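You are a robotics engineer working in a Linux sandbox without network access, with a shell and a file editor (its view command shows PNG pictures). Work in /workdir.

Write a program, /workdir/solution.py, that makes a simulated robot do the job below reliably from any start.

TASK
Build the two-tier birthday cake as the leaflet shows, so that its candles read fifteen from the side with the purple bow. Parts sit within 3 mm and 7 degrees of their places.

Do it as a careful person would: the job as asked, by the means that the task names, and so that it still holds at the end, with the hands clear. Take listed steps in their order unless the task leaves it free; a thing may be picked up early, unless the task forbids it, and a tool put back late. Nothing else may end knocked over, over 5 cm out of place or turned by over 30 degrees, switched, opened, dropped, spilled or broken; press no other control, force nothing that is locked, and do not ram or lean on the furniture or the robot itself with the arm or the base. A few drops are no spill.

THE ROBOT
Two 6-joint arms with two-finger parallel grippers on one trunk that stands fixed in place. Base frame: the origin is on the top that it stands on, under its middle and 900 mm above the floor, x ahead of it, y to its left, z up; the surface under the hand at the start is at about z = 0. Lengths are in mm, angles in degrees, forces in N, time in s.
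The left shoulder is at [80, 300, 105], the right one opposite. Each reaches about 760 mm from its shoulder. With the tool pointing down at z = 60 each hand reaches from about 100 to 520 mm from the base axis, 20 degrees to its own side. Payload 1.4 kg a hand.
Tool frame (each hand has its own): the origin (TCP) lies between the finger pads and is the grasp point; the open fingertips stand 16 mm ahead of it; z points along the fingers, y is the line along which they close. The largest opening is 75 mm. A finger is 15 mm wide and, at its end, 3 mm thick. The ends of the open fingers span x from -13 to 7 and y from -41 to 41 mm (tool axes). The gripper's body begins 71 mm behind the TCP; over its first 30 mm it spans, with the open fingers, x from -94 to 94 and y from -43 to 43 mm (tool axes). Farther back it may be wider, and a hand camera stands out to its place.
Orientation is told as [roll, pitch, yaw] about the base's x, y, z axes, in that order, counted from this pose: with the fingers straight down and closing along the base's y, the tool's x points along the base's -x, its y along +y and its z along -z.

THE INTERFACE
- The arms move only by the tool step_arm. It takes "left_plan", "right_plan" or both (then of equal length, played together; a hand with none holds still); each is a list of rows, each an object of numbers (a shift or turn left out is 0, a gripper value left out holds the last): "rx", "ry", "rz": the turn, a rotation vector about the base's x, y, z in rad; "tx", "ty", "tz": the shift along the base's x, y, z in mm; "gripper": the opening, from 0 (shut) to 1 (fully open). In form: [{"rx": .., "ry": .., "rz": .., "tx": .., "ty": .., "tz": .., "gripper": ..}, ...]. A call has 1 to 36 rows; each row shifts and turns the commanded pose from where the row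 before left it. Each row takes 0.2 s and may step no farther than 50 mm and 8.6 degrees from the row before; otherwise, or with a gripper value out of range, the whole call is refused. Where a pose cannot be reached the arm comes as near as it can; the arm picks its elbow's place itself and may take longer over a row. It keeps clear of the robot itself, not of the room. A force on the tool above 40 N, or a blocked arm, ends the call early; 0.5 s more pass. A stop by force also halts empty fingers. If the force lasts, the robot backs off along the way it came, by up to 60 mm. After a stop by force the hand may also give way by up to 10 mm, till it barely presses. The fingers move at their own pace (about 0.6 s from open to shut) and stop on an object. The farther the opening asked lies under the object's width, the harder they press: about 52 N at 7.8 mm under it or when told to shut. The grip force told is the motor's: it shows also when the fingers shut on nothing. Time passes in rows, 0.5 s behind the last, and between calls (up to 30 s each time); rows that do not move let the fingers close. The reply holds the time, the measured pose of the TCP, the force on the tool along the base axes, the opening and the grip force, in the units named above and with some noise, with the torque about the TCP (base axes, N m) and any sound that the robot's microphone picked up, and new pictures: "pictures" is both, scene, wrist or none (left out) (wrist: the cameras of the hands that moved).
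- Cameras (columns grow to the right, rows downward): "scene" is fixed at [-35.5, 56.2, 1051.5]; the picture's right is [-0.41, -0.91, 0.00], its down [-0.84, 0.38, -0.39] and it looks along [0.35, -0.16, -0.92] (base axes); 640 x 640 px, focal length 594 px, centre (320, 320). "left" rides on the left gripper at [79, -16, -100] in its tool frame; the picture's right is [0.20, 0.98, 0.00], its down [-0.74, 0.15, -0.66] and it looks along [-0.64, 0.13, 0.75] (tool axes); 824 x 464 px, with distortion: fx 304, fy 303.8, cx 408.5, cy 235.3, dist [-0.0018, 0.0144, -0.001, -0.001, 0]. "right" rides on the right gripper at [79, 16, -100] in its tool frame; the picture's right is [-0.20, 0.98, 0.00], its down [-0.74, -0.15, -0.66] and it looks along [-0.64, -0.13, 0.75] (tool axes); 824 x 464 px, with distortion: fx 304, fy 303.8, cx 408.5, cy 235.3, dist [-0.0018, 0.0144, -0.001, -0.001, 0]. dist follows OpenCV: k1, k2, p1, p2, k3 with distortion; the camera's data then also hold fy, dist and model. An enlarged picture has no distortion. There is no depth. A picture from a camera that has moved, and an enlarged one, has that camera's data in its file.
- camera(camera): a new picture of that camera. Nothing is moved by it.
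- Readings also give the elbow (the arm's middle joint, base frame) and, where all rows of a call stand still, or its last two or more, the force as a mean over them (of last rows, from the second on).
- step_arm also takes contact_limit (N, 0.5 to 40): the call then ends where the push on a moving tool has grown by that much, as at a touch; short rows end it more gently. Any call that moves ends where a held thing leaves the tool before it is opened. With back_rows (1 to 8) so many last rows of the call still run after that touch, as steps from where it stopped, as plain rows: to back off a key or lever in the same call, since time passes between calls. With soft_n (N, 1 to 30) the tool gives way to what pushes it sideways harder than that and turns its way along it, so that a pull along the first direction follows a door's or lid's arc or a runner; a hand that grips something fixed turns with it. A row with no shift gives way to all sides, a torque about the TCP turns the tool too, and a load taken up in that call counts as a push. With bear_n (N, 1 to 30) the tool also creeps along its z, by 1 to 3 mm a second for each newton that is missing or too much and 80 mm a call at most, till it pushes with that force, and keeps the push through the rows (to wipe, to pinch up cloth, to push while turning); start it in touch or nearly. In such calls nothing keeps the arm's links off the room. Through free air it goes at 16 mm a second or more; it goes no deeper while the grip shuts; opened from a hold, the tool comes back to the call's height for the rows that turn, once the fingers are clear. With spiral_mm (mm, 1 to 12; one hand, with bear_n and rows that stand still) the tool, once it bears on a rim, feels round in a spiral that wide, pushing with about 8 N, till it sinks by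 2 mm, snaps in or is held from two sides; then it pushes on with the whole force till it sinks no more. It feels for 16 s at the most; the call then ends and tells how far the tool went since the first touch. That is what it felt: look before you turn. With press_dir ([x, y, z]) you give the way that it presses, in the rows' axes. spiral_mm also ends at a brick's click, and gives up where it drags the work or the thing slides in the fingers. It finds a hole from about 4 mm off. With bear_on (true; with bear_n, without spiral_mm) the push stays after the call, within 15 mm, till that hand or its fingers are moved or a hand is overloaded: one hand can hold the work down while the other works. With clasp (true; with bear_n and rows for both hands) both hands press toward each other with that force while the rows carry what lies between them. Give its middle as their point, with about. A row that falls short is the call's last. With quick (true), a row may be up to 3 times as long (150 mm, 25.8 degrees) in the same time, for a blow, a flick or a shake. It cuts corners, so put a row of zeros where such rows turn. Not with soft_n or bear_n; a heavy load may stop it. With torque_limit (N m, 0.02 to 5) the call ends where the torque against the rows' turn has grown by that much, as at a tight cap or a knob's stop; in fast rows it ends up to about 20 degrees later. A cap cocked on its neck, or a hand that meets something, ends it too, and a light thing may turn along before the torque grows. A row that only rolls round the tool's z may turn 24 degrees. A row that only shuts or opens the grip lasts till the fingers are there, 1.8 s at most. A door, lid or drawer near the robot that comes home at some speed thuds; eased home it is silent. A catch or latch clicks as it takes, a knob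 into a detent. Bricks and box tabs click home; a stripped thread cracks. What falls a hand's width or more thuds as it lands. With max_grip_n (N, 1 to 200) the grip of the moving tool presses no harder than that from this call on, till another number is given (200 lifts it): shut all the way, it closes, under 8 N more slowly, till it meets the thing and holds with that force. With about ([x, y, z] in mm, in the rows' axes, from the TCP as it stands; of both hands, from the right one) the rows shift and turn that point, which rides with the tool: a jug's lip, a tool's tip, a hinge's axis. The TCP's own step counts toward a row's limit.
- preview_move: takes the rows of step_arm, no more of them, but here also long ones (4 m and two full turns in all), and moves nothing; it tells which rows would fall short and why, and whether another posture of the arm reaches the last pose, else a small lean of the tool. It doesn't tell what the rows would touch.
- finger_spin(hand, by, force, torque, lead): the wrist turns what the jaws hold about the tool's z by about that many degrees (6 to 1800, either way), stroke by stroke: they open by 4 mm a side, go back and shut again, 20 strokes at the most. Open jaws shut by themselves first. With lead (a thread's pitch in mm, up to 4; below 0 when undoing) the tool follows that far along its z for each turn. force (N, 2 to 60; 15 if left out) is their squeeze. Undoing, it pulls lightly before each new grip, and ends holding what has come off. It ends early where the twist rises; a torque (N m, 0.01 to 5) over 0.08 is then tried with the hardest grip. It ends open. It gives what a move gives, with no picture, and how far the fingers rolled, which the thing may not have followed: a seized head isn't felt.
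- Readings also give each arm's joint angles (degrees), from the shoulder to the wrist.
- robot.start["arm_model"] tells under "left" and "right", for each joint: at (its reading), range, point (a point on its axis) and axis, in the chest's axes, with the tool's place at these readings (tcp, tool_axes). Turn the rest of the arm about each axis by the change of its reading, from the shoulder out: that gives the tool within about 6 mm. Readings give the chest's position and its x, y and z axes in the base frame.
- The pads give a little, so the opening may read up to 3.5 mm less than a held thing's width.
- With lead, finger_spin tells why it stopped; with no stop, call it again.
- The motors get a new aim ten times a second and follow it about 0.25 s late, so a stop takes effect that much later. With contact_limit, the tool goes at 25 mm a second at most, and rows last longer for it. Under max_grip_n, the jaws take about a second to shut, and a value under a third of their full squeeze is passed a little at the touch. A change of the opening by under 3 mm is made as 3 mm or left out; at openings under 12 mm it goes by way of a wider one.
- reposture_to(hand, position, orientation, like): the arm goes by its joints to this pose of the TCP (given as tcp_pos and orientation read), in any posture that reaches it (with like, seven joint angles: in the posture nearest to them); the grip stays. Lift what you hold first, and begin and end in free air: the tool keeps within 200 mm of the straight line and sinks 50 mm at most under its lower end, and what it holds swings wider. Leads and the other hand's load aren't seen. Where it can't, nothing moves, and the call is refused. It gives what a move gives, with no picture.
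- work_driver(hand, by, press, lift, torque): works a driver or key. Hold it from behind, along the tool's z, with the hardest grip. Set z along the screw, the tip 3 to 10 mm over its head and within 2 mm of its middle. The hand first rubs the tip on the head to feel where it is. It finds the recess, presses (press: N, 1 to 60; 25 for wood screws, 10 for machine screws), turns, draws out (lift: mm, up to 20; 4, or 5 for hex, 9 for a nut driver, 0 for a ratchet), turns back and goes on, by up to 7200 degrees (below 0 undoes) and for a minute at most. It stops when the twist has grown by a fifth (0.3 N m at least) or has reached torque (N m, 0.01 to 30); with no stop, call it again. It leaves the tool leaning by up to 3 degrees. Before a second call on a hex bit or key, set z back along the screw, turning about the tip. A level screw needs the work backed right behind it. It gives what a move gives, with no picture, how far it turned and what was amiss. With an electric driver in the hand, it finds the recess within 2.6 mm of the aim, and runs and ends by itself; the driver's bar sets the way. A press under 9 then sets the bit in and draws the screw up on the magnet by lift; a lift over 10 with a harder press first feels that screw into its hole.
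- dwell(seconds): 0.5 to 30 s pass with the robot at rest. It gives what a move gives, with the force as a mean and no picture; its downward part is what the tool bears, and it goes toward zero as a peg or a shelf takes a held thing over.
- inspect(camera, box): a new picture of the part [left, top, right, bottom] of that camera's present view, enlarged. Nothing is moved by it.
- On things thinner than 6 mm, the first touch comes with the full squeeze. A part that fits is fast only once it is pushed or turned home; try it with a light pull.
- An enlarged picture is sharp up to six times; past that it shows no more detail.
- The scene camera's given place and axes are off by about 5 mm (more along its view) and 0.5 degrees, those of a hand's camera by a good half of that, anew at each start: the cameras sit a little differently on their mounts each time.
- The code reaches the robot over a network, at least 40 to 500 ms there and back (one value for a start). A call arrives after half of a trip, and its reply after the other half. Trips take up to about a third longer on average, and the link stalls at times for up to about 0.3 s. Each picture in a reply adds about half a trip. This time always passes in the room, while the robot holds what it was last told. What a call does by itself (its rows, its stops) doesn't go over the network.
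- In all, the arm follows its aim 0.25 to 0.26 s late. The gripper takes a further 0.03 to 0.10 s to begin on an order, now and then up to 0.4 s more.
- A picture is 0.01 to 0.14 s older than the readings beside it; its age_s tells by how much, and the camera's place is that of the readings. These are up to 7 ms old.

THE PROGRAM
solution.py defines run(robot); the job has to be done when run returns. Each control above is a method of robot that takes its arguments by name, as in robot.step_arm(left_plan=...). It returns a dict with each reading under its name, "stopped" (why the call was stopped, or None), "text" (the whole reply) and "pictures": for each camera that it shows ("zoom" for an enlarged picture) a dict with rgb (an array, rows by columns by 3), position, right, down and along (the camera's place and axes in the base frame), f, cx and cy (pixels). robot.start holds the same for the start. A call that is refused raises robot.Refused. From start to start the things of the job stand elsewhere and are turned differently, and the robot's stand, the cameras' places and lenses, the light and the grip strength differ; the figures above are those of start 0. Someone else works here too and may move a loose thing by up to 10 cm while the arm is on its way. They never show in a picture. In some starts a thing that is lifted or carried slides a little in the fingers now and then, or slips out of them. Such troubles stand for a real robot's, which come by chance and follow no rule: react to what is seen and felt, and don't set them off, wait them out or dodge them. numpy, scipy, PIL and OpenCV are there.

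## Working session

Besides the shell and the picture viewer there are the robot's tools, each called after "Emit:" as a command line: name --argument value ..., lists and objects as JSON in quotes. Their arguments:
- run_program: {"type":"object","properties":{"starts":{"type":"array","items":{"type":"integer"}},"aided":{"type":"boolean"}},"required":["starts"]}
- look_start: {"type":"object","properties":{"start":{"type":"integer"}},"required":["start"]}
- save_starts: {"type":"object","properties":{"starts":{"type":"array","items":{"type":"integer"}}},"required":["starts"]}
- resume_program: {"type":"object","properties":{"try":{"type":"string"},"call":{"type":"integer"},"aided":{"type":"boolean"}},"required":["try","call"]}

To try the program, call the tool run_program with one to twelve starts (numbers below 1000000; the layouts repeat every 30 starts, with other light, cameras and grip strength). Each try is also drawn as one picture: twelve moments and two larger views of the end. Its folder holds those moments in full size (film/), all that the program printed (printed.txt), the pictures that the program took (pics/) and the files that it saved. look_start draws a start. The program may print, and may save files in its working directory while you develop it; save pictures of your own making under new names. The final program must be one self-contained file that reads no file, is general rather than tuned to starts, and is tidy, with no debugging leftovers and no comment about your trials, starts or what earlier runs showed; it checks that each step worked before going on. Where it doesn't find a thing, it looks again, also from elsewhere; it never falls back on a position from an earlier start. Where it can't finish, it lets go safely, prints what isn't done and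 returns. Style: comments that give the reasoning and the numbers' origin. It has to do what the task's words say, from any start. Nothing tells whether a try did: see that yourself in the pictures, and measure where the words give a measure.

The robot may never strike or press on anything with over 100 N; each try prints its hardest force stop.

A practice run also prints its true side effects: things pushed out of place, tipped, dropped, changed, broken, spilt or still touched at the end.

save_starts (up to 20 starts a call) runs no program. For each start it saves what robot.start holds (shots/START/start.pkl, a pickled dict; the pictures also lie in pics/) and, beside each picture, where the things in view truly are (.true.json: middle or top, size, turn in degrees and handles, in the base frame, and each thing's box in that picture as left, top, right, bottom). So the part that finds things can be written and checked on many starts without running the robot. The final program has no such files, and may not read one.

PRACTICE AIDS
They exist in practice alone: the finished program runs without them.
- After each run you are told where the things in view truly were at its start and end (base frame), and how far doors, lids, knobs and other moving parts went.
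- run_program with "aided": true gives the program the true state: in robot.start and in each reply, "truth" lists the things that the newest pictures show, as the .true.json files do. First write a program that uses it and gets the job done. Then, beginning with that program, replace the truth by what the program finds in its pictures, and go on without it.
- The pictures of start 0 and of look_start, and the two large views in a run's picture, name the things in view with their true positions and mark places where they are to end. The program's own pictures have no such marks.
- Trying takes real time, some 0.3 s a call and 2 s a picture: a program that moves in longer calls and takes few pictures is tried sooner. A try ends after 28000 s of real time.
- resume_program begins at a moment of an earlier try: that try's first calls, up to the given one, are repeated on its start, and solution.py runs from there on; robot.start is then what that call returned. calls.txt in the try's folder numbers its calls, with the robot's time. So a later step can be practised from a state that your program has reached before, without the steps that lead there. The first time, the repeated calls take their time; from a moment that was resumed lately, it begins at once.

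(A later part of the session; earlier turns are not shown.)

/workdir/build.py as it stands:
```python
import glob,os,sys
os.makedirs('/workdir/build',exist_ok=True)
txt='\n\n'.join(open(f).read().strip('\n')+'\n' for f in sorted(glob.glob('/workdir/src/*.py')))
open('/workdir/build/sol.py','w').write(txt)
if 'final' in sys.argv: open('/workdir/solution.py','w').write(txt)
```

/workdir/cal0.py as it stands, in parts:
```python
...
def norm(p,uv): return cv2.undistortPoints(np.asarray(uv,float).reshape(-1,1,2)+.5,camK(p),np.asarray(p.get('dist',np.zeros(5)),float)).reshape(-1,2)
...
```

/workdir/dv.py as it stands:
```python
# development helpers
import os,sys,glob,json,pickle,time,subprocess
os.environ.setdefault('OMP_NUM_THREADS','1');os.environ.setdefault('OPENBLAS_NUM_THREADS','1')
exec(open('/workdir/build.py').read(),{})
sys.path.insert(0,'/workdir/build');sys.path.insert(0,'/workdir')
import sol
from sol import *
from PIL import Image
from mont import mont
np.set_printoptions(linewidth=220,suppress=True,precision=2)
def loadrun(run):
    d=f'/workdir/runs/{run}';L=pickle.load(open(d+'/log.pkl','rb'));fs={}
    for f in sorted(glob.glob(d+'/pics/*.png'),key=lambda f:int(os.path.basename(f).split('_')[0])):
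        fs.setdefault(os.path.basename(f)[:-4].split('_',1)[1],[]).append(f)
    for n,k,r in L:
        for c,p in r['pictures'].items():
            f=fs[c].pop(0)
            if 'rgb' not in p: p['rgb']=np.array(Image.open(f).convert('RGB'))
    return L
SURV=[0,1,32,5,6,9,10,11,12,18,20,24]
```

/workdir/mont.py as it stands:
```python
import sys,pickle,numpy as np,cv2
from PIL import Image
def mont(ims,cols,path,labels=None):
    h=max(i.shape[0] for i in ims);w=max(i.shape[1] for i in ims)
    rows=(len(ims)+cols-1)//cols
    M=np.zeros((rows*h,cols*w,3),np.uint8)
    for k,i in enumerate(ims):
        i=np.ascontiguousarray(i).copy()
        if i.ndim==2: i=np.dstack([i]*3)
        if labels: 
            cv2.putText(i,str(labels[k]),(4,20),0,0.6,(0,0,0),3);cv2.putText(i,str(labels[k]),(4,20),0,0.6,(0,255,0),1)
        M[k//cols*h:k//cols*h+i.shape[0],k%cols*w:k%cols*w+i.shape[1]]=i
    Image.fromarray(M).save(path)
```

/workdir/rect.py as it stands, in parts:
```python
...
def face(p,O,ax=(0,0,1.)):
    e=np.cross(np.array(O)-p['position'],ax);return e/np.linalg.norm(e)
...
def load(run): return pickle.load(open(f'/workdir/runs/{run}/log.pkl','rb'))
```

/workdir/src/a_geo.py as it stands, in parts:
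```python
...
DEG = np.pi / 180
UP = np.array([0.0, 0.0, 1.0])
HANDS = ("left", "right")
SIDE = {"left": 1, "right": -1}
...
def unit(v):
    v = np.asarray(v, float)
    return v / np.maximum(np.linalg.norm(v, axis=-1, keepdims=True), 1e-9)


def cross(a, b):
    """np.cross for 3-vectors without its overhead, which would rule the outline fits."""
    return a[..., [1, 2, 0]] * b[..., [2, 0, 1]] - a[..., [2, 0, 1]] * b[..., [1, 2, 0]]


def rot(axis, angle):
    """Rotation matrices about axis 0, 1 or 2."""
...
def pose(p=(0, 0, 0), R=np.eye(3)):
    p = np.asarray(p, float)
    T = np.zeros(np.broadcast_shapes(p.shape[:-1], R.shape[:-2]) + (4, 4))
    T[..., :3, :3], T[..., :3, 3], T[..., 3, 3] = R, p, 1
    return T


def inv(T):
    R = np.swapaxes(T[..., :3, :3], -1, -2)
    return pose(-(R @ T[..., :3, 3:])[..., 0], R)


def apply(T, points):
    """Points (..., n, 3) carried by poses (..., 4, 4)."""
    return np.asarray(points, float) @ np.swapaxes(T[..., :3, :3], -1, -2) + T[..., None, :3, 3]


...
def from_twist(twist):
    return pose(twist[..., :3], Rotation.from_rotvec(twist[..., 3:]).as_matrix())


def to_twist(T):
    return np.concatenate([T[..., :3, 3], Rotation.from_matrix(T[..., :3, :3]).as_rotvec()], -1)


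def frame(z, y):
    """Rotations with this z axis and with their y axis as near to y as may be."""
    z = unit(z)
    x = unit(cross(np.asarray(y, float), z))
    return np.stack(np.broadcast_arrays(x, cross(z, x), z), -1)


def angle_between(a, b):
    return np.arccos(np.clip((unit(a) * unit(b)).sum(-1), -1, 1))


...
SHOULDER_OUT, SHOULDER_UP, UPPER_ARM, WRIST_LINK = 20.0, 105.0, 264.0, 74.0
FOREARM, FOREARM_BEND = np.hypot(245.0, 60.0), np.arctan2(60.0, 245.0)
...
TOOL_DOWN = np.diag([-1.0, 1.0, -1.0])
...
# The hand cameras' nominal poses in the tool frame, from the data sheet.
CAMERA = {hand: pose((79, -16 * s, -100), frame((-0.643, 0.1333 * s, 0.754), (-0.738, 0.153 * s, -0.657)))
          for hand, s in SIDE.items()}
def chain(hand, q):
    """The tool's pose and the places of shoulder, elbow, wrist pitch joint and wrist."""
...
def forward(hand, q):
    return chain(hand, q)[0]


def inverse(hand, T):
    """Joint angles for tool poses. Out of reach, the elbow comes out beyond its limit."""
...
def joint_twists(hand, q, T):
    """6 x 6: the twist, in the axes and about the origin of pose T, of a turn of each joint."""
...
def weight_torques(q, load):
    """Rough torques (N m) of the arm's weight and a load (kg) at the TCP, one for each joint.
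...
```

```bash
cd /workdir; sed -i 's/pose((79, -16 \* s, -100)/pose((78.6, -16.35 * s, -100)/' src/a_geo.py
cat > src/b_shapes.py <<'E'
# ---------------------------------------------------------------- shapes
# All sizes were measured in enlarged pictures. A shape stands on its origin with z up; x is
# the front (the bow's side) and y is to the right of someone who looks at the front.

FACETS = 24


class Piece:
    """A convex solid. With a colour, its outline is looked for, to within `rough` mm."""

    def __init__(self, corners, colour=None, rough=0.15):
        self.corners, self.colour, self.rough = np.asarray(corners, float), colour, rough
        planes = ConvexHull(self.corners).equations
        planes = planes[np.unique(planes.round(4) + 0.0, axis=0, return_index=True)[1]]
        self.planes = np.resize(planes, (FACETS + 2, 4))
        self.centre = (self.corners.min(0) + self.corners.max(0)) / 2
        self.radius = np.linalg.norm(self.corners - self.centre, axis=1).max()


class Solids:
    """Convex solids in one frame, for tests of sight lines and of clearance."""

    def __init__(self, planes, centres, radii):
        self.planes, self.centres, self.radii = planes, centres, radii

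    @classmethod
    def of(cls, pieces):
        return cls(*(np.array([getattr(p, key) for p in pieces]) for key in ("planes", "centre", "radius")))

    @classmethod
    def join(cls, sets):
        return cls(*(np.concatenate([getattr(s, key) for s in sets]) for key in ("planes", "centres", "radii")))

    def at(self, T):
        normals = self.planes[..., :3] @ T[:3, :3].T
        offsets = self.planes[..., 3] - normals @ T[:3, 3]
        return Solids(np.concatenate([normals, offsets[..., None]], -1), apply(T, self.centres), self.radii)

    def hide(self, eye, points, grow=0.0):
        """Whether a solid, grown by `grow`, lies between the eye and each point."""
        rays = points - eye
        length = np.linalg.norm(rays, axis=1)
        rays = rays / length[:, None]
        to_centre = self.centres - eye
        along = np.clip(to_centre @ rays.T, 0, length)
        miss = (to_centre ** 2).sum(1)[:, None] - 2 * along * (to_centre @ rays.T) + along ** 2
        near = miss < (self.radii[:, None] + max(grow, 0)) ** 2
        hidden = np.zeros(len(points), bool)
        for k in np.flatnonzero(near.any(1)):
            which = np.flatnonzero(near[k] & ~hidden)
            normals = self.planes[k, :, :3]
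            slope = normals @ rays[which].T + 1e-12
            meet = (grow - normals @ eye - self.planes[k, :, 3])[:, None] / slope
            enter = np.where(slope < 0, meet, 0).max(0, initial=0)
            leave = np.where(slope > 0, meet, length[which]).min(0)
            hidden[which] = enter < np.minimum(leave, length[which])
        return hidden

    def gap(self, points, radii, far=40.0):
        """The gap of each sphere (..., 3) to the nearest solid: a lower bound, `far` at most."""
        flat = points.reshape(-1, 3).astype(np.float32)
        radii = np.broadcast_to(radii, points.shape[:-1]).ravel().astype(np.float32)
        gaps = np.full(len(flat), far, np.float32)
        if len(flat):
            reach = radii.max() + far
            outside = np.maximum(np.maximum(flat.min(0) - self.centres, self.centres - flat.max(0)), 0)
            x, y, z = flat.T.copy()
            for k in np.flatnonzero(np.linalg.norm(outside, axis=1) < self.radii + reach):
                a, b, c = self.centres[k].astype(np.float32)
                apart = np.sqrt((x - a) ** 2 + (y - b) ** 2 + (z - c) ** 2) - np.float32(self.radii[k]) - radii
                which = np.flatnonzero(apart < gaps)
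                planes = self.planes[k].astype(np.float32)
                flat_gap = (planes[:, :3] @ flat[which].T + planes[:, 3:]).max(0) - radii[which]
                gaps[which] = np.minimum(gaps[which], np.maximum(flat_gap, apart[which]))
        return gaps.reshape(points.shape[:-1])


class Mark:
    """A closed level curve seen from above, with `colour` inside it or, for a hole, round it."""

    def __init__(self, points, colour, hole=True, rough=0.15):
        self.points, self.colour, self.rough = np.asarray(points, float), colour, rough
        self.tangents = unit(np.roll(self.points, -1, 0) - np.roll(self.points, 1, 0))
        self.outward = cross(self.tangents, UP) * (-1 if hole else 1)


class Shape:
    def __init__(self, name, pieces, marks=(), round_=False):
        self.name, self.pieces, self.marks, self.round = name, pieces, marks, round_
        self.solids = Solids.of(pieces)
        corners = np.vstack([p.corners for p in pieces])
        self.corners = corners[ConvexHull(corners).vertices]
        self.middle = pose((0, 0, corners[:, 2].max() / 2))
        self.radius = np.linalg.norm(corners - self.middle[:3, 3], axis=1).max()


def circle(radius, z, x=0.0, y=0.0, n=FACETS):
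    a = 2 * np.pi * np.arange(n) / n
    return np.c_[x + radius * np.cos(a), y + radius * np.sin(a), np.full(n, z)]


def lathe(profile, colour=None, x=0.0, y=0.0, rough=0.15):
    """A stack of cones through (z, radius) pairs; 1.004 makes the facets straddle the circle."""
    return [Piece(np.vstack([circle(1.004 * r0, z0, x, y), circle(1.004 * r1, z1, x, y)]), colour, rough)
            for (z0, r0), (z1, r1) in zip(profile, profile[1:]) if z1 > z0]


def box(xs, ys, zs, colour=None, rough=0.15):
    return [Piece(list(itertools.product(xs, ys, zs)), colour, rough)]


def stroke(path):
    """A candle's digit: lines 8 mm wide through (y, z above the digit's foot), 12 mm deep."""
    pieces = []
    for a, b in zip(np.array(path, float), np.array(path[1:], float)):
        turn = np.arctan2(b[1] - a[1], b[0] - a[0]) + np.linspace(-90, 90, 6) * DEG
        cap = 4.1 * np.c_[np.cos(turn), np.sin(turn)]
        pieces.append(Piece([(x, y, z + CANDLE_PEG) for y, z in np.vstack([b + cap, a - cap]) for x in (-6, 6)],
                            "purple", 0.3))
    return pieces


def slot(x, y, z):
    side = np.linspace(-4, 4, 7)
    edge = [(2.25, s) for s in side] + [(1, 5.5), (0, 5.5), (-1, 5.5)]
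    return np.array([(x + k * a, y + k * b, z) for k in (1, -1) for a, b in edge])


BIG_TOP, SMALL_TOP, SMALL_PEG, CANDLE_PEG = 80.0, 62.0, 8.0, 18.0
PILLAR_HOLES = [(32.0 * a, 32.0 * b) for a in (1, -1) for b in (1, -1)]
ROSE_HOLES = {"yellow rose": [(79.0, 0.0), (-79.0, 0.0)], "red rose": [(0.0, 79.0), (0.0, -79.0)]}
SLOTS = {"candle 1": (28.0, -16.0), "candle 5": (28.0, 16.0)}

BIG_CAKE = Shape("large cake", lathe([(0, 120), (3, 120), (3, 106), (12, 106), (12, 101), (BIG_TOP, 101)]), [
    *(Mark(circle(9, BIG_TOP, x, y), "pink") for x, y in PILLAR_HOLES),
    *(Mark(circle(5, BIG_TOP, x, y, 12), "pink") for holes in ROSE_HOLES.values() for x, y in holes)])
PILLAR = Shape("pillar", lathe([(0, 3.5), (7, 7), (32, 7), (32, 12), (37, 12), (42, 9), (80, 9), (85, 12), (94, 12)],
                               "white"), round_=True)
ROSES = {name: Shape(name, lathe([(0, 1), (5, 2.75), (24, 2.75)], "green")
                     + lathe([(23, 6), (30, 15), (40, 15), (48, 7)], name.split()[0], rough=1.0), round_=True)
         for name in ROSE_HOLES}
SMALL_CAKE = Shape("small cake", [
    *(p for x, y in PILLAR_HOLES for p in lathe([(0, 3), (SMALL_PEG, 4.5)], None, x, y)),
    *lathe([(SMALL_PEG, 74), (12, 74), (12, 62), (20, 62), (20, 57), (SMALL_TOP, 57)]),
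    *lathe([(SMALL_TOP, 6), (99, 6), (102, 4.5)], "white")],
    [Mark(slot(x, y, SMALL_TOP), "pink") for x, y in SLOTS.values()])
CROWN = Shape("crown", lathe([(0, 10), (42, 10), (50, 16), (56, 16), (62, 17)], "gold") + lathe([(62, 17), (70, 19)]),
              round_=True)
BLADE = box((-1.8, 1.8), (-5, 5), (0, CANDLE_PEG))
CANDLES = {
    "candle 1": Shape("candle 1", BLADE + stroke([(-7.4, 4), (7.4, 4)]) + stroke([(0.6, 4), (0.6, 42.2), (-8.2, 34.3)])),
    "candle 5": Shape("candle 5", BLADE + stroke([(8, 42.2), (-6, 42.2), (-6.7, 25.6), (-1, 27.4), (6, 24.7), (9.3, 16),
                                                 (6.5, 7.4), (-0.5, 4), (-5.5, 5.5), (-9.2, 9)]))}


def finger_part(*sections):
    """From sections (z, least x, greatest x, thickness); y counts from the finger's inner face."""
    return Piece([(x, y, z) for z, x0, x1, thick in sections for x in (x0, x1) for y in (0, thick)])


FINGER_SECTIONS = [(16, -1, 5, 2.5), (4, -12, 7, 5.5), (-28, -40, 8, 15), (-42, -62, 8, 30), (-64, -62, 8, 30)]
FINGER = [finger_part(*FINGER_SECTIONS[:3]), finger_part(*FINGER_SECTIONS[2:]),
          finger_part((-42, -62, -60, 30), (-48, -97, -60, 20), (-60, -97, -60, 20))]
FINGERS = {s: Solids.of([Piece(p.corners * (1, s, 1)) for p in FINGER]) for s in (1, -1)}
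PALM = Solids.of(box((-95, 6), (-47, 47), (-84, -54)) + lathe([(-195, 30), (-80, 30)], None, -44))
LENS = {hand: Solids.of(box((72, 102), (-18 * s - 14, -18 * s + 14), (-126, -96))
                        + box((-20, 80), (-20 * s, 6 * s), (-120, -106))) for hand, s in SIDE.items()}
LINK = {length: Solids.of(lathe([(-35, 38), (length + 35, 38)])) for length in (UPPER_ARM, FOREARM, WRIST_LINK)}


def gripper_solids(hand, width, with_camera=True):
    sets = [FINGERS[s].at(pose((0, s * width / 2, 0))) for s in (1, -1)] + [PALM]
    return Solids.join(sets + [LENS[hand]] * with_camera)


def arm_solids(hand, q, width, with_camera=True):
    tool, points = chain(hand, q)
    across = rot(2, q[0])[:, 1]
    sets = [gripper_solids(hand, width, with_camera).at(tool)]
    sets += [link.at(pose(a, frame(b - a, across))) for link, a, b in zip(LINK.values(), points, points[1:])]
    outward = cross(points[2] - points[3], across)
    sets.append(LINK[WRIST_LINK].at(pose(points[3] - unit(outward) * 10, frame(-outward, across))))
    return Solids.join(sets)
E
cat > src/c_vision.py <<'E'
# ---------------------------------------------------------------- pictures

def soft(x, edge, width):
    """0 well below the edge and 1 well above it (the other way round for a negative width)."""
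    return np.clip(0.5 + (x - edge) / (2 * width), 0, 1)


def likeness(rgb, colour):
    """How well white-balanced pixels fit a colour, from 0 to 1."""
    r, g, b = (np.log(rgb[..., k] + 6) for k in range(3))
    red, blue, light = r - g, b - g, g
    if colour == "pink":
        return soft(red, 0.05, 0.03) * soft(red, 0.6, -0.1) * soft(blue, -0.02, 0.04) * soft(light, 4.2, 0.3)
    return np.ones(red.shape)


class View:
    """One picture of a hand camera, with the state of both arms when it was taken."""

    def __init__(self, hand, picture, arms):
        self.hand, self.arms = hand, arms
        self.rgb = np.ascontiguousarray(picture["rgb"][..., :3])
        self.f = np.array([picture["f"], picture.get("fy", picture["f"])])
        self.centre = np.array([picture["cx"], picture["cy"]]) - 0.5
        self.dist = np.array(picture.get("dist", np.zeros(5)), float)
        self.size = np.array(self.rgb.shape[1::-1])
        # Steel, tiles and walls fill most of any picture and are grey: they show the colour cast.
        sample = self.rgb[::6, ::6].reshape(-1, 3).astype(np.float32) + 1
        grey = sample[(sample.min(1) > 50) & (sample.max(1) < 235) & (sample.max(1) < 1.3 * sample.min(1))]
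        self.cast = np.median(grey / grey[:, 1:2], axis=0) if len(grey) > 200 else np.ones(3, np.float32)

    def pixels(self, points):
        """Pixels of points given in the camera's frame; those behind it land far outside."""
        depth = np.maximum(points[..., 2], 1e-3)
        x, y = np.clip(points[..., 0] / depth, -3, 3), np.clip(points[..., 1] / depth, -3, 3)
        k1, k2, p1, p2, k3 = self.dist
        r2 = x * x + y * y
        radial = 1 + r2 * (k1 + r2 * (k2 + r2 * k3))
        return np.stack([x * radial + 2 * p1 * x * y + p2 * (r2 + 2 * x * x),
                         y * radial + p1 * (r2 + 2 * y * y) + 2 * p2 * x * y], -1) * self.f + self.centre

    def rays(self, pixels):
        K = np.array([[self.f[0], 0, self.centre[0]], [0, self.f[1], self.centre[1]], [0, 0, 1]])
        flat = cv2.undistortPoints(np.asarray(pixels, float).reshape(-1, 1, 2), K, self.dist).reshape(-1, 2)
        return np.c_[flat, np.ones(len(flat))]

    def shows(self, pixels, margin=3):
        return ((pixels > margin) & (pixels < self.size - 1 - margin)).all(-1)

    def colours(self, pixels):
        """White-balanced colours at a 2-dimensional array of pixels."""
        return cv2.remap(self.rgb, pixels.astype(np.float32), None, cv2.INTER_LINEAR,
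                         borderMode=cv2.BORDER_REPLICATE).astype(np.float32) / self.cast


def outline(shape, eye, step):
    """Points on a shape's outlines as seen from `eye`, about `step` mm apart, in its own frame.

    Gives the points, the directions of the outline there, the ways that lead off the colour,
    the colours and the model's roughness.
    """
    rows = []
    for piece in shape.pieces:
        if piece.colour is None:
            continue
        sight = -piece.planes[np.argmax(piece.planes[:, :3] @ eye + piece.planes[:, 3]), :3]
        flat = (piece.corners - eye) @ frame(sight, (0.36, 0.48, 0.8))
        if flat[:, 2].min() < 0.1:
            continue
        loop = piece.corners[cv2.convexHull((flat[:, :2] / flat[:, 2:]).astype(np.float32), returnPoints=False)[:, 0]]
        edges = np.roll(loop, -1, 0) - loop
        ends = np.cumsum(np.linalg.norm(cross(edges, unit(loop - eye)), axis=1) + 1e-6)
        at = np.arange(step / 2, ends[-1], step)
        k = np.searchsorted(ends, at)
        points = loop[k] + edges[k] * (1 - (ends[k] - at) / np.diff(ends, prepend=0)[k])[:, None]
        rows.append((points, unit(edges[k]), points - piece.centre, piece))
    for mark in shape.marks:
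        if unit(eye - mark.points[0])[2] > 0.2:
            rows.append((mark.points, mark.tangents, mark.outward, mark))
    if not rows:
        return None
    points, tangents, outward = (np.vstack([row[k] for row in rows]) for k in range(3))
    counts = [len(row[0]) for row in rows]
    off = unit(cross(points - eye, tangents))
    off *= np.sign((off * outward).sum(1))[:, None]
    on_piece = np.repeat([isinstance(row[3], Piece) for row in rows], counts)
    colours = np.repeat([row[3].colour for row in rows], counts)
    keep = ~shape.solids.hide(eye, points + 0.3 * off + 0.3 * UP * ~on_piece[:, None], -0.2)
    # Where the same colour goes on behind an edge, the edge does not show.
    for colour in set(colours[on_piece]):
        which = np.flatnonzero(keep & on_piece & (colours == colour))
        same = [p.colour == colour for p in shape.pieces]
        solids = Solids(shape.solids.planes[same], shape.solids.centres[same], shape.solids.radii[same])
        keep[which] = ~solids.hide(eye, eye + 3 * (points[which] + 0.8 * off[which] - eye))
    return points[keep], tangents[keep], off[keep], colours[keep], np.repeat([row[3].rough for row in rows], counts)[keep]


class Lines:
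    """Short lines across a shape's outline in one view, scored for where the true edge lies."""

    def __init__(self, view, shape, T, hidden, spread_):
        """T: the shape in the camera's frame; spread_: the covariance of its twist."""
        self.count = 0
        eye = inv(T)[:3, 3]
        distance = np.linalg.norm(eye - shape.middle[:3, 3])
        found = outline(shape, eye, max(2.5 * distance / view.f[0], shape.radius / 22))
        if found is None or len(found[0]) == 0:
            return
        points, tangents, off = found[:3]
        self.whole = len(points)
        pixels, along, beside = view.pixels(apply(T, np.stack([points, points + 0.1 * tangents, points + 0.1 * off])))
        keep = view.shows(pixels)
        keep[keep] = ~hidden(points[keep])
        if keep.sum() < 8:
            return
        points, _, off, self.colours, rough = (a[keep] for a in found)
        self.pixels, along = pixels[keep], unit((along - pixels)[keep])
        normals = along[:, ::-1] * (1, -1)
        scale = (normals * (beside - pixels)[keep]).sum(1) / 0.1
        self.normals, scale = normals * np.sign(scale)[:, None], np.abs(scale)
        self.count, self.points = len(points), points
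        self.J = np.hstack([off, cross(points - shape.middle[:3, 3], off)]) * scale[:, None]
        self.noise = np.hypot(0.4, rough * scale)
        self.doubt = np.sqrt(((self.J @ spread_) * self.J).sum(1))
        self.reach = int(np.clip(3 * np.percentile(self.doubt, 80) + 2 * self.noise.max() + 2, 4, 40))
        self.score_edges(view, along)

    def score_edges(self, view, along):
        """An edge is a sharp change that has the colour on its inner side and not on its outer."""
        t = np.arange(-self.reach - 3, self.reach + 4)
        grid = self.pixels[:, None] + t[:, None] * self.normals[:, None]
        rgb = sum(view.colours(grid + k * along[:, None]) for k in (-0.8, 0, 0.8)) / 3
        fits = np.zeros(rgb.shape[:2], np.float32)
        for colour in set(self.colours):
            fits[self.colours == colour] = likeness(rgb[self.colours == colour], colour)
        change = rgb[:, 2:] - rgb[:, :-2]
        grey = change.mean(-1, keepdims=True)
        sharp = np.sqrt(grey[..., 0] ** 2 + 2 * ((change - grey) ** 2).sum(-1))
        before, here, after = sharp[:, 1:-3], sharp[:, 2:-2], sharp[:, 3:-1]
        inner, outer = np.maximum(fits[:, :-6], fits[:, 1:-5]), np.minimum(fits[:, 6:], fits[:, 5:-1])
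        score = here / (here + 14) * (0.1 + 0.9 * inner) * (1 - 0.6 * outer)
        self.score = np.where((here >= before) & (here > after), score, 0)
        self.where = t[3:-3] + np.clip(0.5 * (after - before) / (2 * here - before - after + 1e-6), -0.5, 0.5)

    def search(self, twist, spread_, rng):
        """The twist, within the spread, that puts the most outline on edges (cross-entropy method)."""
        root = np.linalg.cholesky(spread_ + 1e-12 * np.eye(6))
        rows = np.arange(self.count)
        mean, cloud = np.linalg.solve(root, twist), np.eye(6) * 1.2
        for blur in np.geomspace(max(self.reach / 7, 1.0), 1.0, 5):
            t = np.arange(-self.reach, self.reach + 1)
            near = np.exp(-0.5 * ((t[:, None] - t) / blur) ** 2).astype(np.float32)
            field = np.pad(np.sqrt(np.sqrt(self.score.astype(np.float32) ** 4 @ near ** 4)), ((0, 0), (1, 1)))
            tries = np.vstack([mean, mean + rng.standard_normal((400, 6)) @ cloud.T])
            shifts = np.rint((tries @ root.T - twist) @ self.J.T).astype(int) + self.reach + 1
            merit = 60 * field[rows, np.clip(shifts, 0, 2 * self.reach + 2)].mean(1) - 0.5 * (tries ** 2).sum(1)
            best = tries[np.argsort(-merit)[:25]]
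            mean, cloud = best[0], np.linalg.cholesky(np.cov(best.T) + 1e-4 * np.eye(6))
        return root @ mean

    def refine(self, twist, spread_):
        """Least squares on the nearest good edges: the twist, its information and the share that fits.

        Blur and exposure move all edges outward or inward alike; that shift is a seventh unknown.
        """
        J = np.c_[self.J, np.ones(self.count)]
        prior = np.zeros((7, 7))
        prior[:6, :6], prior[6, 6] = np.linalg.inv(spread_), 1 / 0.3 ** 2
        start = np.r_[twist, 0]
        x, rows = start.copy(), np.arange(self.count)
        for slack in (1.5, 1.2, 0.9, 0.7, 0.6, 0.6):
            miss = self.where - (J @ (x - start))[:, None]
            pull = self.score * np.exp(-0.5 * (miss / np.hypot(slack, self.noise)[:, None]) ** 2)
            k = pull.argmax(1)
            self.trust = pull[rows, k] / (pull[rows, k] + 0.15) * 1.15
            # Neighbouring points err alike: a whole outline counts as 25 independent ones at most.
            weight = self.trust / self.noise ** 2 * min(1, 25 / self.count)
            H = (J.T * weight) @ J
            x = x + np.linalg.solve(H + prior, J.T @ (weight * miss[rows, k]) - prior @ x)
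        self.edges = self.where[rows, k]
        information = H[:6, :6] - np.outer(H[:6, 6], H[6, :6]) / (H[6, 6] + prior[6, 6])
        return x[:6], information, float(np.minimum(pull[rows, k] / 0.35, 1).mean())


# ---------------------------------------------------------------- the filter

class ArmState:
    """An arm at one moment: joint readings, their last direction of travel, opening and load."""

    def __init__(self, q, travel, width, load=0.0):
        self.q, self.travel, self.width, self.load = q, travel, width, load


class Thing:
    """A shape with its pose: in the base frame, or in the tool frame of the hand that holds it."""

    def __init__(self, shape, T):
        self.shape, self.T, self.hand, self.index = shape, T, None, None


# An arm's unknowns: joint offsets, give under weight (per N m), play, the camera's twist on its
# mount and a remainder for each joint that holds only near the present posture. The spreads are
# those that the data sheet tells (2 to 6 degrees at the tool; 3 mm and 0.3 degrees at the mount).
OFFSET, GIVE, PLAY, MOUNT, REST = (slice(6 * k, 6 * k + 6) for k in range(5))
REST_SPREAD = np.array([0.12, 0.08, 0.1, 0.15, 0.15, 0.15]) * DEG
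ARM_SPREAD = np.r_[np.array([1.5, 1.5, 2, 3, 3, 3, 0.001, 0.15, 0.3, 0.5, 0.5, 0.001, *[0.15] * 6]) * DEG,
                   [2.5] * 3, [0.3 * DEG] * 3, REST_SPREAD]


class World:
    """A Kalman filter over the errors of both arms and the poses of all things."""

    def __init__(self):
        self.errors = {hand: np.zeros(30) for hand in HANDS}
        self.block = {hand: slice(30 * k, 30 * k + 30) for k, hand in enumerate(HANDS)}
        self.P = np.diag(np.tile(ARM_SPREAD ** 2, 2))
        self.things, self.arms = [], {}
        self.rng = np.random.default_rng(0)

    # -- arms

    def arm_moved(self, hand, state):
        """Takes new readings. The remainder fades over some 25 degrees of travel."""
        before, self.arms = self.arms.get(hand), {**self.arms, hand: state}
        if before is not None:
            keep = np.exp(-np.linalg.norm(state.q - before.q) / (25 * DEG))
            rest = np.arange(len(self.P))[self.block[hand]][REST]
            self.errors[hand][REST] *= keep
            self.P[rest] *= keep
            self.P[:, rest] *= keep
            self.P[rest, rest] += (1 - keep ** 2) * REST_SPREAD ** 2

    def is_present(self, hand, state):
        return np.abs(state.q - self.arms[hand].q).max() < 0.5 * DEG

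    def true_joints(self, hand, state):
        e = self.errors[hand]
        return (state.q + e[OFFSET] + e[GIVE] * weight_torques(state.q, state.load) + e[PLAY] * state.travel
                + e[REST] * self.is_present(hand, state))

    def readings_for(self, hand, q, load=0.0):
        """What the joints read when they truly stand at q, play and remainder aside."""
        e = self.errors[hand]
        return q - e[OFFSET] - e[GIVE] * weight_torques(q - e[OFFSET], load)

    def tool(self, hand, arms=None):
        return forward(hand, self.true_joints(hand, (arms or self.arms)[hand]))

    def mount(self, hand):
        return CAMERA[hand] @ from_twist(self.errors[hand][MOUNT])

    def camera(self, view):
        return self.tool(view.hand, view.arms) @ self.mount(view.hand)

    def arm_effect(self, hand, state, T):
        """How the unknowns move a pose T that rides on the hand, and the spread that they leave out."""
        J = joint_twists(hand, self.true_joints(hand, state), T)
        present = self.is_present(hand, state)
        effect = np.zeros((6, len(self.P)))
        effect[:, self.block[hand]] = np.hstack([J, J * weight_torques(state.q, state.load), J * state.travel,
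                                                 np.zeros((6, 6)), J * present])
        return effect, (J * REST_SPREAD ** 2) @ J.T * (not present)

    # -- things

    def add(self, shape, T, spread_):
        thing = Thing(shape, T)
        thing.index = slice(len(self.P), len(self.P) + 6)
        self.P = np.pad(self.P, (0, 6))
        self.things.append(thing)
        self.reset(thing, T, spread_)
        return thing

    def remove(self, thing):
        keep = np.delete(np.arange(len(self.P)), thing.index)
        self.P = self.P[np.ix_(keep, keep)]
        self.things.remove(thing)
        for k, other in enumerate(self.things):
            other.index = slice(60 + 6 * k, 66 + 6 * k)

    def reset(self, thing, T, spread_):
        thing.T = T
        self.P[thing.index] = self.P[:, thing.index] = 0
        self.loosen(thing, spread_)

    def loosen(self, thing, spread_):
        """Adds doubt: (mm, degrees) for all axes alike, or six numbers along the thing's own."""
        spread_ = np.repeat(spread_, 6 // len(spread_)) * np.repeat([1, DEG], 3)
        if thing.shape.round:
            spread_[5] = 1e-3
        self.P[thing.index, thing.index] += np.diag(spread_ ** 2)

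    def where(self, thing, arms=None):
        return self.tool(thing.hand, arms) @ thing.T if thing.hand else thing.T

    def hand_to(self, thing, hand):
        """From now on the thing rides on this hand, or on none."""
        T = self.where(thing)
        change = np.eye(len(self.P))
        for holder, sign in ((thing.hand, 1), (hand, -1)):
            if holder:
                change[thing.index] += sign * self.arm_effect(holder, self.arms[holder], T @ thing.shape.middle)[0]
        self.P = change @ self.P @ change.T
        thing.hand, thing.T = hand, inv(self.tool(hand)) @ T if hand else T

    def solids(self, without=(), arms=None):
        return [t.shape.solids.at(self.where(t, arms)) for t in self.things if t not in without]

    def blockers(self, view, without=()):
        arms = [arm_solids(hand, self.true_joints(hand, state), state.width, hand != view.hand)
                for hand, state in view.arms.items()]
        return Solids.join(arms + self.solids(without, view.arms))

    # -- measuring

    def seen_from(self, view, thing):
        """The thing in the camera's frame, how the unknowns move it there, and its spread there."""
        T = inv(self.camera(view)) @ self.where(thing, view.arms)
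        middle = self.where(thing, view.arms) @ thing.shape.middle
        effect, extra = np.zeros((6, len(self.P))), np.diag([0.1 ** 2] * 3 + [(0.05 * DEG) ** 2] * 3)
        effect[:, thing.index] = np.eye(6)
        if thing.hand != view.hand:
            for hand, sign in ((thing.hand, 1), (view.hand, -1)):
                if hand:
                    part, more = self.arm_effect(hand, view.arms[hand], middle)
                    effect, extra = effect + sign * part, extra + more
        R, p = T[:3, :3], (T @ thing.shape.middle)[:3, 3]
        effect[:, self.block[view.hand]][:, MOUNT] = -np.block([[R.T, (cross(np.eye(3), p) @ R).T],
                                                                [np.zeros((3, 3)), R.T]])
        return T, effect, effect @ self.P @ effect.T + extra

    def fit(self, view, thing, guess=None):
        """Fits the outline in one view. Gives the lines and what they tell, or None if out of sight."""
        T, effect, spread_ = self.seen_from(view, thing)
        shape, middle = thing.shape, thing.shape.middle
        centre = (T @ middle)[:3, 3]
        if centre[2] < -shape.radius or angle_between(centre, UP) > 1.0 + shape.radius / np.linalg.norm(centre):
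            return None
        camera = self.camera(view)
        blockers = self.blockers(view, [thing])
        twist = np.zeros(6) if guess is None else to_twist(inv(T @ middle) @ guess @ middle)
        small = np.diag([0.3 ** 2] * 3 + [(0.2 * DEG) ** 2] * 3)
        for turn in range(4):
            now = T @ middle @ from_twist(twist) @ inv(middle)
            wide = turn == 0 and guess is None
            lines = Lines(view, shape, now, lambda points: blockers.hide(camera[:3, 3], apply(camera @ now, points), 0.7),
                          spread_ if wide else small)
            if not lines.count:
                return None
            before = twist
            if wide and lines.reach > 5:
                twist = lines.search(twist, spread_, self.rng)
                continue
            twist, lines.information, lines.share = lines.refine(twist, spread_)
            if np.abs(lines.J @ (twist - before)).max() < 1.0:
                break
        lines.twist, lines.effect, lines.spread = twist, effect, spread_
        lines.surprise = float(np.sqrt(twist @ np.linalg.solve(spread_, twist)))
        return lines

    def absorb(self, lines):
        """The Kalman update for one fit."""
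        gain = self.P @ lines.effect.T
        step = gain @ np.linalg.solve(lines.spread, lines.twist)
        self.P = self.P - gain @ np.linalg.solve(np.eye(6) + lines.information @ lines.spread, lines.information) @ gain.T
        self.P = (self.P + self.P.T) / 2
        for hand in HANDS:
            self.errors[hand] += step[self.block[hand]]
        for thing in self.things:
            thing.T = thing.T @ thing.shape.middle @ from_twist(step[thing.index]) @ inv(thing.shape.middle)

    def measure(self, view, thing, guess=None, need=0.5):
        """Fits a thing and, if at least `need` of its outline is found, learns from it."""
        lines = self.fit(view, thing, guess)
        if lines is not None and lines.share >= need:
            self.absorb(lines)
        return lines
E
cat >> dv.py <<'E'
def tool_reading(r,h): return pose(r[h+'_tcp_pos'],Rotation.from_euler('xyz',r[h+'_orientation'],degrees=True).as_matrix()@TOOL_DOWN)
def views_of(L):
    V=[];st={};T={}
    for n,k,r in L:
        for t in r.get('truth',[]): T[(t['name'],tuple(t['centre']))]=t
        if 'left_tcp_pos' in r:
            for h in HANDS:
                q=inverse(h,tool_reading(r,h));tr=np.zeros(6)
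                if h in st: tr=np.clip(st[h].travel+(q-st[h].q)/(.5*DEG),-1,1)
                st[h]=ArmState(q,tr,r[h+'_gripper_width'])
        for c,p in r['pictures'].items():
            if c in HANDS: V.append(View(c,p,dict(st)))
    return V,list(T.values())
def draw(view,lines,im=None,s=1):
    im=cv2.resize(view.rgb,None,fx=s,fy=s,interpolation=cv2.INTER_CUBIC) if im is None else im
    if lines is not None:
        for p,n,e,t in zip(lines.pixels,lines.normals,lines.edges,lines.trust):
            a=(p+.5)*s-.5;cv2.circle(im,(int(a[0]*16),int(a[1]*16)),int(16*max(.6,s/3)),(0,255,0) if t>.6 else (255,0,0),-1,cv2.LINE_AA,4)
    return im
def crop(view,lines,size=300,pad=12):
    lo=lines.pixels.min(0);hi=lines.pixels.max(0);c=(lo+hi)/2;w=(hi-lo).max()/2+pad;s=size/(2*w)
    M=np.array([[s,0,size/2-s*c[0]],[0,s,size/2-s*c[1]]]);im=cv2.warpAffine(view.rgb,M,(size,size),flags=cv2.INTER_CUBIC)
    for p,t in zip(lines.pixels,lines.trust):
        a=M@np.r_[p,1];cv2.circle(im,(int(a[0]*16),int(a[1]*16)),20,(0,255,0) if t>.6 else (255,0,255),-1,cv2.LINE_AA,4)
    return im
E
cat > src/d_find.py <<'E'
# ---------------------------------------------------------------- finding things

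ON_TABLE = (8, 8, 0.2, 0.1, 0.1, 4)     # the doubt about a flat thing just found: it cannot tip or float


def spot_big_cake(world, view):
    """The large cake in the camera's frame, up to quarter turns, from the holes in its top."""
    pink = likeness(cv2.GaussianBlur(view.rgb, (0, 0), 0.7) / view.cast, "pink") > 0.5
    contours, tree = cv2.findContours(pink.astype(np.uint8), cv2.RETR_CCOMP, cv2.CHAIN_APPROX_NONE)
    spots = []
    for contour, links in zip(contours, tree[0] if contours else ()):
        if links[3] >= 0 and len(contour) > 12:
            centre, (short, long_), _ = cv2.fitEllipse(contour)
            if short > 0.25 * long_ and abs(cv2.contourArea(contour) / (np.pi * short * long_ / 4) - 1) < 0.1:
                spots.append(centre)
    if len(spots) < 6:
        return None
    camera, rays = world.camera(view), view.rays(spots)
    down = rays @ camera[:3, :3].T
    rays, down = rays[down[:, 2] < -0.1], down[down[:, 2] < -0.1]
    on_top = (camera[:3, 3] + down * ((BIG_TOP - camera[2, 3]) / down[:, 2:])) @ (1, 1j, 0)
    holes = np.array([(x, y, BIG_TOP) for x, y in PILLAR_HOLES + sum(ROSE_HOLES.values(), [])])
    model, best = holes @ (1, 1j, 0), None
    # Any two spots may be neighbouring pillar holes; the other holes have to bear that out.
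    for a, b in itertools.permutations(on_top, 2):
        turn = (b - a) / (model[1] - model[0])
        if 0.75 < abs(turn) < 1.3:
            apart = np.abs((a + (model - model[0]) * turn)[:, None] - on_top)
            cost = np.minimum(apart.min(1), 14).sum()
            if (apart.min(1) < 14).sum() >= 6 and (best is None or cost < best[0]):
                best = cost, apart.min(1) < 14, apart.argmin(1), a - model[0] * turn, np.angle(turn)
    if best is None:
        return None
    _, found, match, centre, yaw = best
    start = to_twist(inv(camera) @ pose((centre.real, centre.imag, 0), rot(2, yaw)))
    _, turn, shift = cv2.solvePnP(holes[found], rays[match[found], :2].copy(), np.eye(3), None,
                                  start[3:].copy(), start[:3].copy(), True)
    T = from_twist(np.r_[shift.ravel(), turn.ravel()])
    seen = apply(T, holes[found])
    return T if np.abs(seen / seen[:, 2:] - rays[match[found]]).max() * view.f[0] < 2 else None


def quarter_turn_nearest(T, like):
    return T @ pose(R=rot(2, np.round(to_twist(inv(T) @ like)[5] / (np.pi / 2)) * np.pi / 2))


def upright(T):
    return pose((T[0, 3], T[1, 3], 0), rot(2, np.arctan2(T[1, 0] - T[0, 1], T[0, 0] + T[1, 1])))


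def calibrate(world, views):
    """Finds the large cake and, from its looks in all views, the arms' errors."""
    spotted = [(view, T) for view in views for T in [spot_big_cake(world, view)] if T is not None]
    if not spotted:
        return None
    places = np.array([(world.camera(view) @ T)[:3, 3] for view, T in spotted])
    view, T = spotted[np.linalg.norm(places - np.median(places, axis=0), axis=1).argmin()]
    cake = world.add(BIG_CAKE, upright(world.camera(view) @ T), ON_TABLE)
    # The errors are too large for one linear step: each round starts from the last one's result.
    for _ in range(3):
        world.P[:60], world.P[:, :60] = 0, 0
        world.P[:60, :60] = np.diag(np.tile(ARM_SPREAD ** 2, 2))
        world.reset(cake, upright(cake.T), (30, 30, 0.2, 0.1, 0.1, 8))
        for view, T in spotted:
            expected = world.seen_from(view, cake)[0]
            if np.linalg.norm(T[:3, 3] - expected[:3, 3]) < 120:
                world.measure(view, cake, quarter_turn_nearest(T, expected))
    return cake
E
cat > exp/t1.py <<'E'
import sys;sys.path.insert(0,'/workdir')
from dv import *
for s in SURV:
    V,TR=views_of(loadrun(f'007_start{s}'));w=World();w.arms=V[-1].arms;t0=time.process_time()
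    cake=calibrate(w,V);t=[t for t in TR if t['name']=='large pink cake'][0]
    Ls=[w.fit(v,cake) for v in V]
    print(s,'err',cake.T[:2,3]-t['centre'][:2],((to_twist(cake.T)[5]/DEG-t['yaw']+45)%90-45).round(1),'sd',np.sqrt(np.diag(w.P)[60:62]),round(time.process_time()-t0,1),' '.join('%s%d/%.0f'%(v.hand[0],l.share*100,l.surprise) for v,l in zip(V,Ls) if l))
    if s==0: mont([crop(v,l) for v,l in zip(V,Ls) if l],6,'tmp/a.png')
E
python3 exp/t1.py
```

```text
0 err [5.46 1.07] 0.4 sd [1.98 1.73] 1.1 l82/1 l92/2 l90/1 l61/1 l75/3 l97/0 r91/0 r100/1 r96/1 r87/0
1 err [-6.91  0.46] 0.2 sd [2.85 2.51] 0.8 l15/2 l100/2 l86/0 l30/1 l44/2 l87/0 r100/0 r99/1 r85/3
32 err [ 3.91 -1.58] -0.3 sd [5.85 6.27] 0.9 l71/1 l90/2 l100/2 l94/1 l52/1 l67/1 l91/1 r92/2 r26/1 r31/2
5 err [11.04  2.11] -0.4 sd [2.72 3.19] 0.8 l99/0 l96/1 l98/0 l72/1 l75/2 l96/2 r95/0 r96/1 r98/0 r84/0
6 err [-7.25 -5.79] -1.9 sd [2.4  1.92] 0.8 r100/4 l95/1 l98/1 l78/0 l78/3 l98/2 r77/1 r100/0 r96/0 r73/0
9 err [ 2.13 -6.03] -1.5 sd [2.12 2.05] 0.5 l62/1 l98/2 l89/0 l47/2 l60/0 l90/1 r100/0 r91/1 r77/2
10 err [9.21 0.25] 0.8 sd [2.49 1.92] 0.6 r100/2 l100/0 l93/5 l99/0 l70/2 l76/4 l94/3 r98/0 r99/0 r95/0 r87/0
11 err [  3.19 -10.13] -1.8 sd [2.28 1.84] 0.5 l99/2 l95/1 l96/0 l67/0 l77/2 l99/0 r86/0 r100/1 r97/0 r81/1
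12 err [-5.16 -0.4 ] -0.8 sd [1.93 1.76] 0.9 l95/1 l97/1 l95/1 l78/1 l85/1 l89/1 r78/2 r100/1 r94/1 r81/1
18 err [  1.68 -13.77] -2.8 sd [1.65 1.9 ] 1.0 l86/1 l91/3 l97/1 l77/1 l82/0 l95/1 r31/1 r100/1 r93/0 r68/1
20 err [ 5.46 -2.26] -1.7 sd [2.77 3.23] 0.8 l95/2 l92/0 l58/0 l66/2 l91/2 r54/0 r99/2 r89/0 r68/0
24 err [24.65  7.97] 2.4 sd [2.52 1.97] 0.7 l95/4 l96/1 l67/1 l89/4 l95/3 r93/1 r100/1 r93/1 r85/0
```

View /workdir/tmp/a.png

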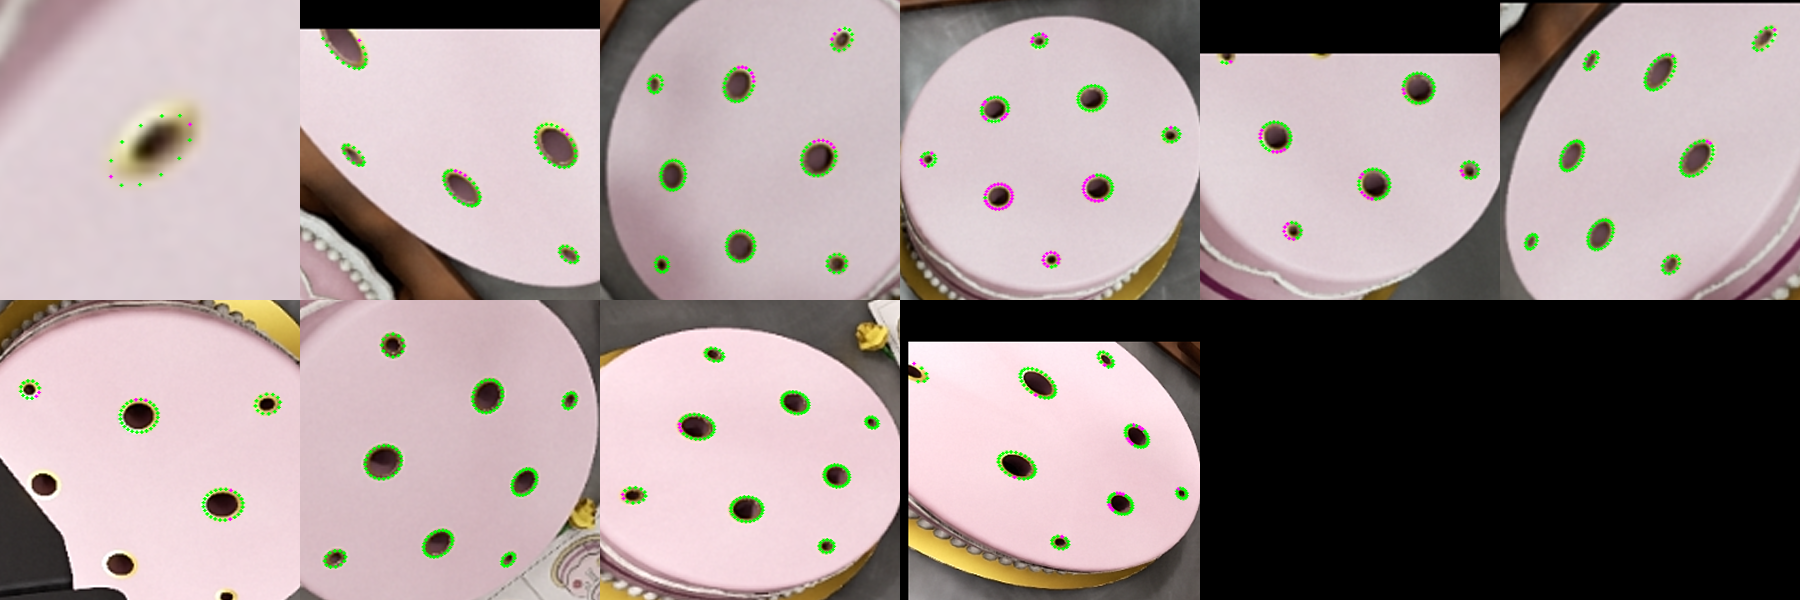

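```bash
cd /workdir; python3 - <<'E'
import re
s=open('src/b_shapes.py').read()
s=s.replace('''Mark(circle(9, BIG_TOP, x, y), "pink")''','''Mark(circle(8, BIG_TOP, x, y), "icing", rough=0.5)''').replace('''Mark(circle(5, BIG_TOP, x, y, 12), "pink")''','''Mark(circle(4, BIG_TOP, x, y, 12), "icing", rough=0.5)''').replace('SMALL_TOP), "pink")','SMALL_TOP), "icing")')
open('src/b_shapes.py','w').write(s)
s=open('src/c_vision.py').read()
s=s.replace('''    return np.ones(red.shape)''','''    if colour == "icing":
        return soft(light, 4.6, 0.3) * soft(red, 0.5, -0.1)
    return np.ones(red.shape)''')
open('src/c_vision.py','w').write(s)
E
cat >> dv.py <<'E'
def truthT(t,dz=0): return pose((t['centre'][0],t['centre'][1],dz),rot(2,(t['yaw']-90)*DEG))
def named(TR,n): return [t for t in TR if t['name']==n]
def truecal(s):
    V,TR=views_of(loadrun(f'007_start{s}'));w=World();w.arms=V[-1].arms;cake=calibrate(w,V)
    T=truthT(named(TR,'large pink cake')[0]);cake.T=quarter_turn_nearest(cake.T,T)
    Z=[(v,w.seen_from(v,cake)[0]) for v in V];Z=[(v,l and T0@BIG_CAKE.middle@from_twist(l.twist)@inv(BIG_CAKE.middle)) for v,T0 in Z for l in [w.fit(v,cake)] if l and l.count>60]
    for it in range(2):
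        w.P[:60]=0;w.P[:,:60]=0;w.P[:60,:60]=np.diag(np.tile(ARM_SPREAD**2,2));w.reset(cake,T,(.3,.3,.1,.05,.05,.3))
        for v,g in Z: w.measure(v,cake,g)
    return w,V,TR
def rectv(w,v,T,xr,yr,s=2,g=10,gain=1.3,axes=(0,1)):
    xs=np.arange(xr[0],xr[1],1/s);ys=np.arange(yr[1],yr[0],-1/s)
    X=T[:3,3]+xs[None,:,None]*T[:3,axes[0]]+ys[:,None,None]*T[:3,axes[1]]
    u=v.pixels(apply(inv(w.camera(v)),X));im=cv2.remap(v.rgb,u.astype(np.float32),None,cv2.INTER_CUBIC)
    im=(255*(im/255.)**(1/gain)).astype(np.uint8);o=im.copy()
    for x in range(int(np.ceil(xr[0]/g))*g,int(xr[1]),g): a=int(round((x-xr[0])*s));cv2.line(o,(a,0),(a,9999),(0,255,255),1)
    for y in range(int(np.ceil(yr[0]/g))*g,int(yr[1]),g): a=int(round((yr[1]-y)*s));cv2.line(o,(0,a),(9999,a),(0,255,255),1)
    im=cv2.addWeighted(im,.7,o,.3,0);gg=g*(1 if g*s>34 else 2)
    for x in range(int(np.ceil(xr[0]/gg))*gg,int(xr[1]),gg): cv2.putText(im,str(x),(int((x-xr[0])*s)+1,11),0,.38,(255,255,0),1)
    for y in range(int(np.ceil(yr[0]/gg))*gg,int(yr[1]),gg): cv2.putText(im,str(y),(1,int((yr[1]-y)*s)-1),0,.38,(255,255,0),1)
    return im
E
cat > exp/t2.py <<'E'
import sys;sys.path.insert(0,'/workdir')
from dv import *
w,V,TR=truecal(0)
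B=truthT(named(TR,'dark trimmings board')[0]);B2=truthT(named(TR,'dark tier board')[0])
R=[v for v in V if v.hand=='right'];Lf=[v for v in V if v.hand=='left']
ims=[rectv(w,Lf[i],B@pose((0,0,z)),(-150,150),(-140,140),1.6,20) for i,z in ((7,44),(8,44),(11,44),(7,32),(11,32),(11,10))]
ims+=[rectv(w,R[i],B2@pose((0,0,z)),(-150,150),(-140,140),1.6,20) for i,z in ((3,30),(4,30),(3,10),(4,10),(1,10),(7,30))]
mont(ims,4,'tmp/a.png')
E
python3 exp/t2.py
```

```text
(no output)
```

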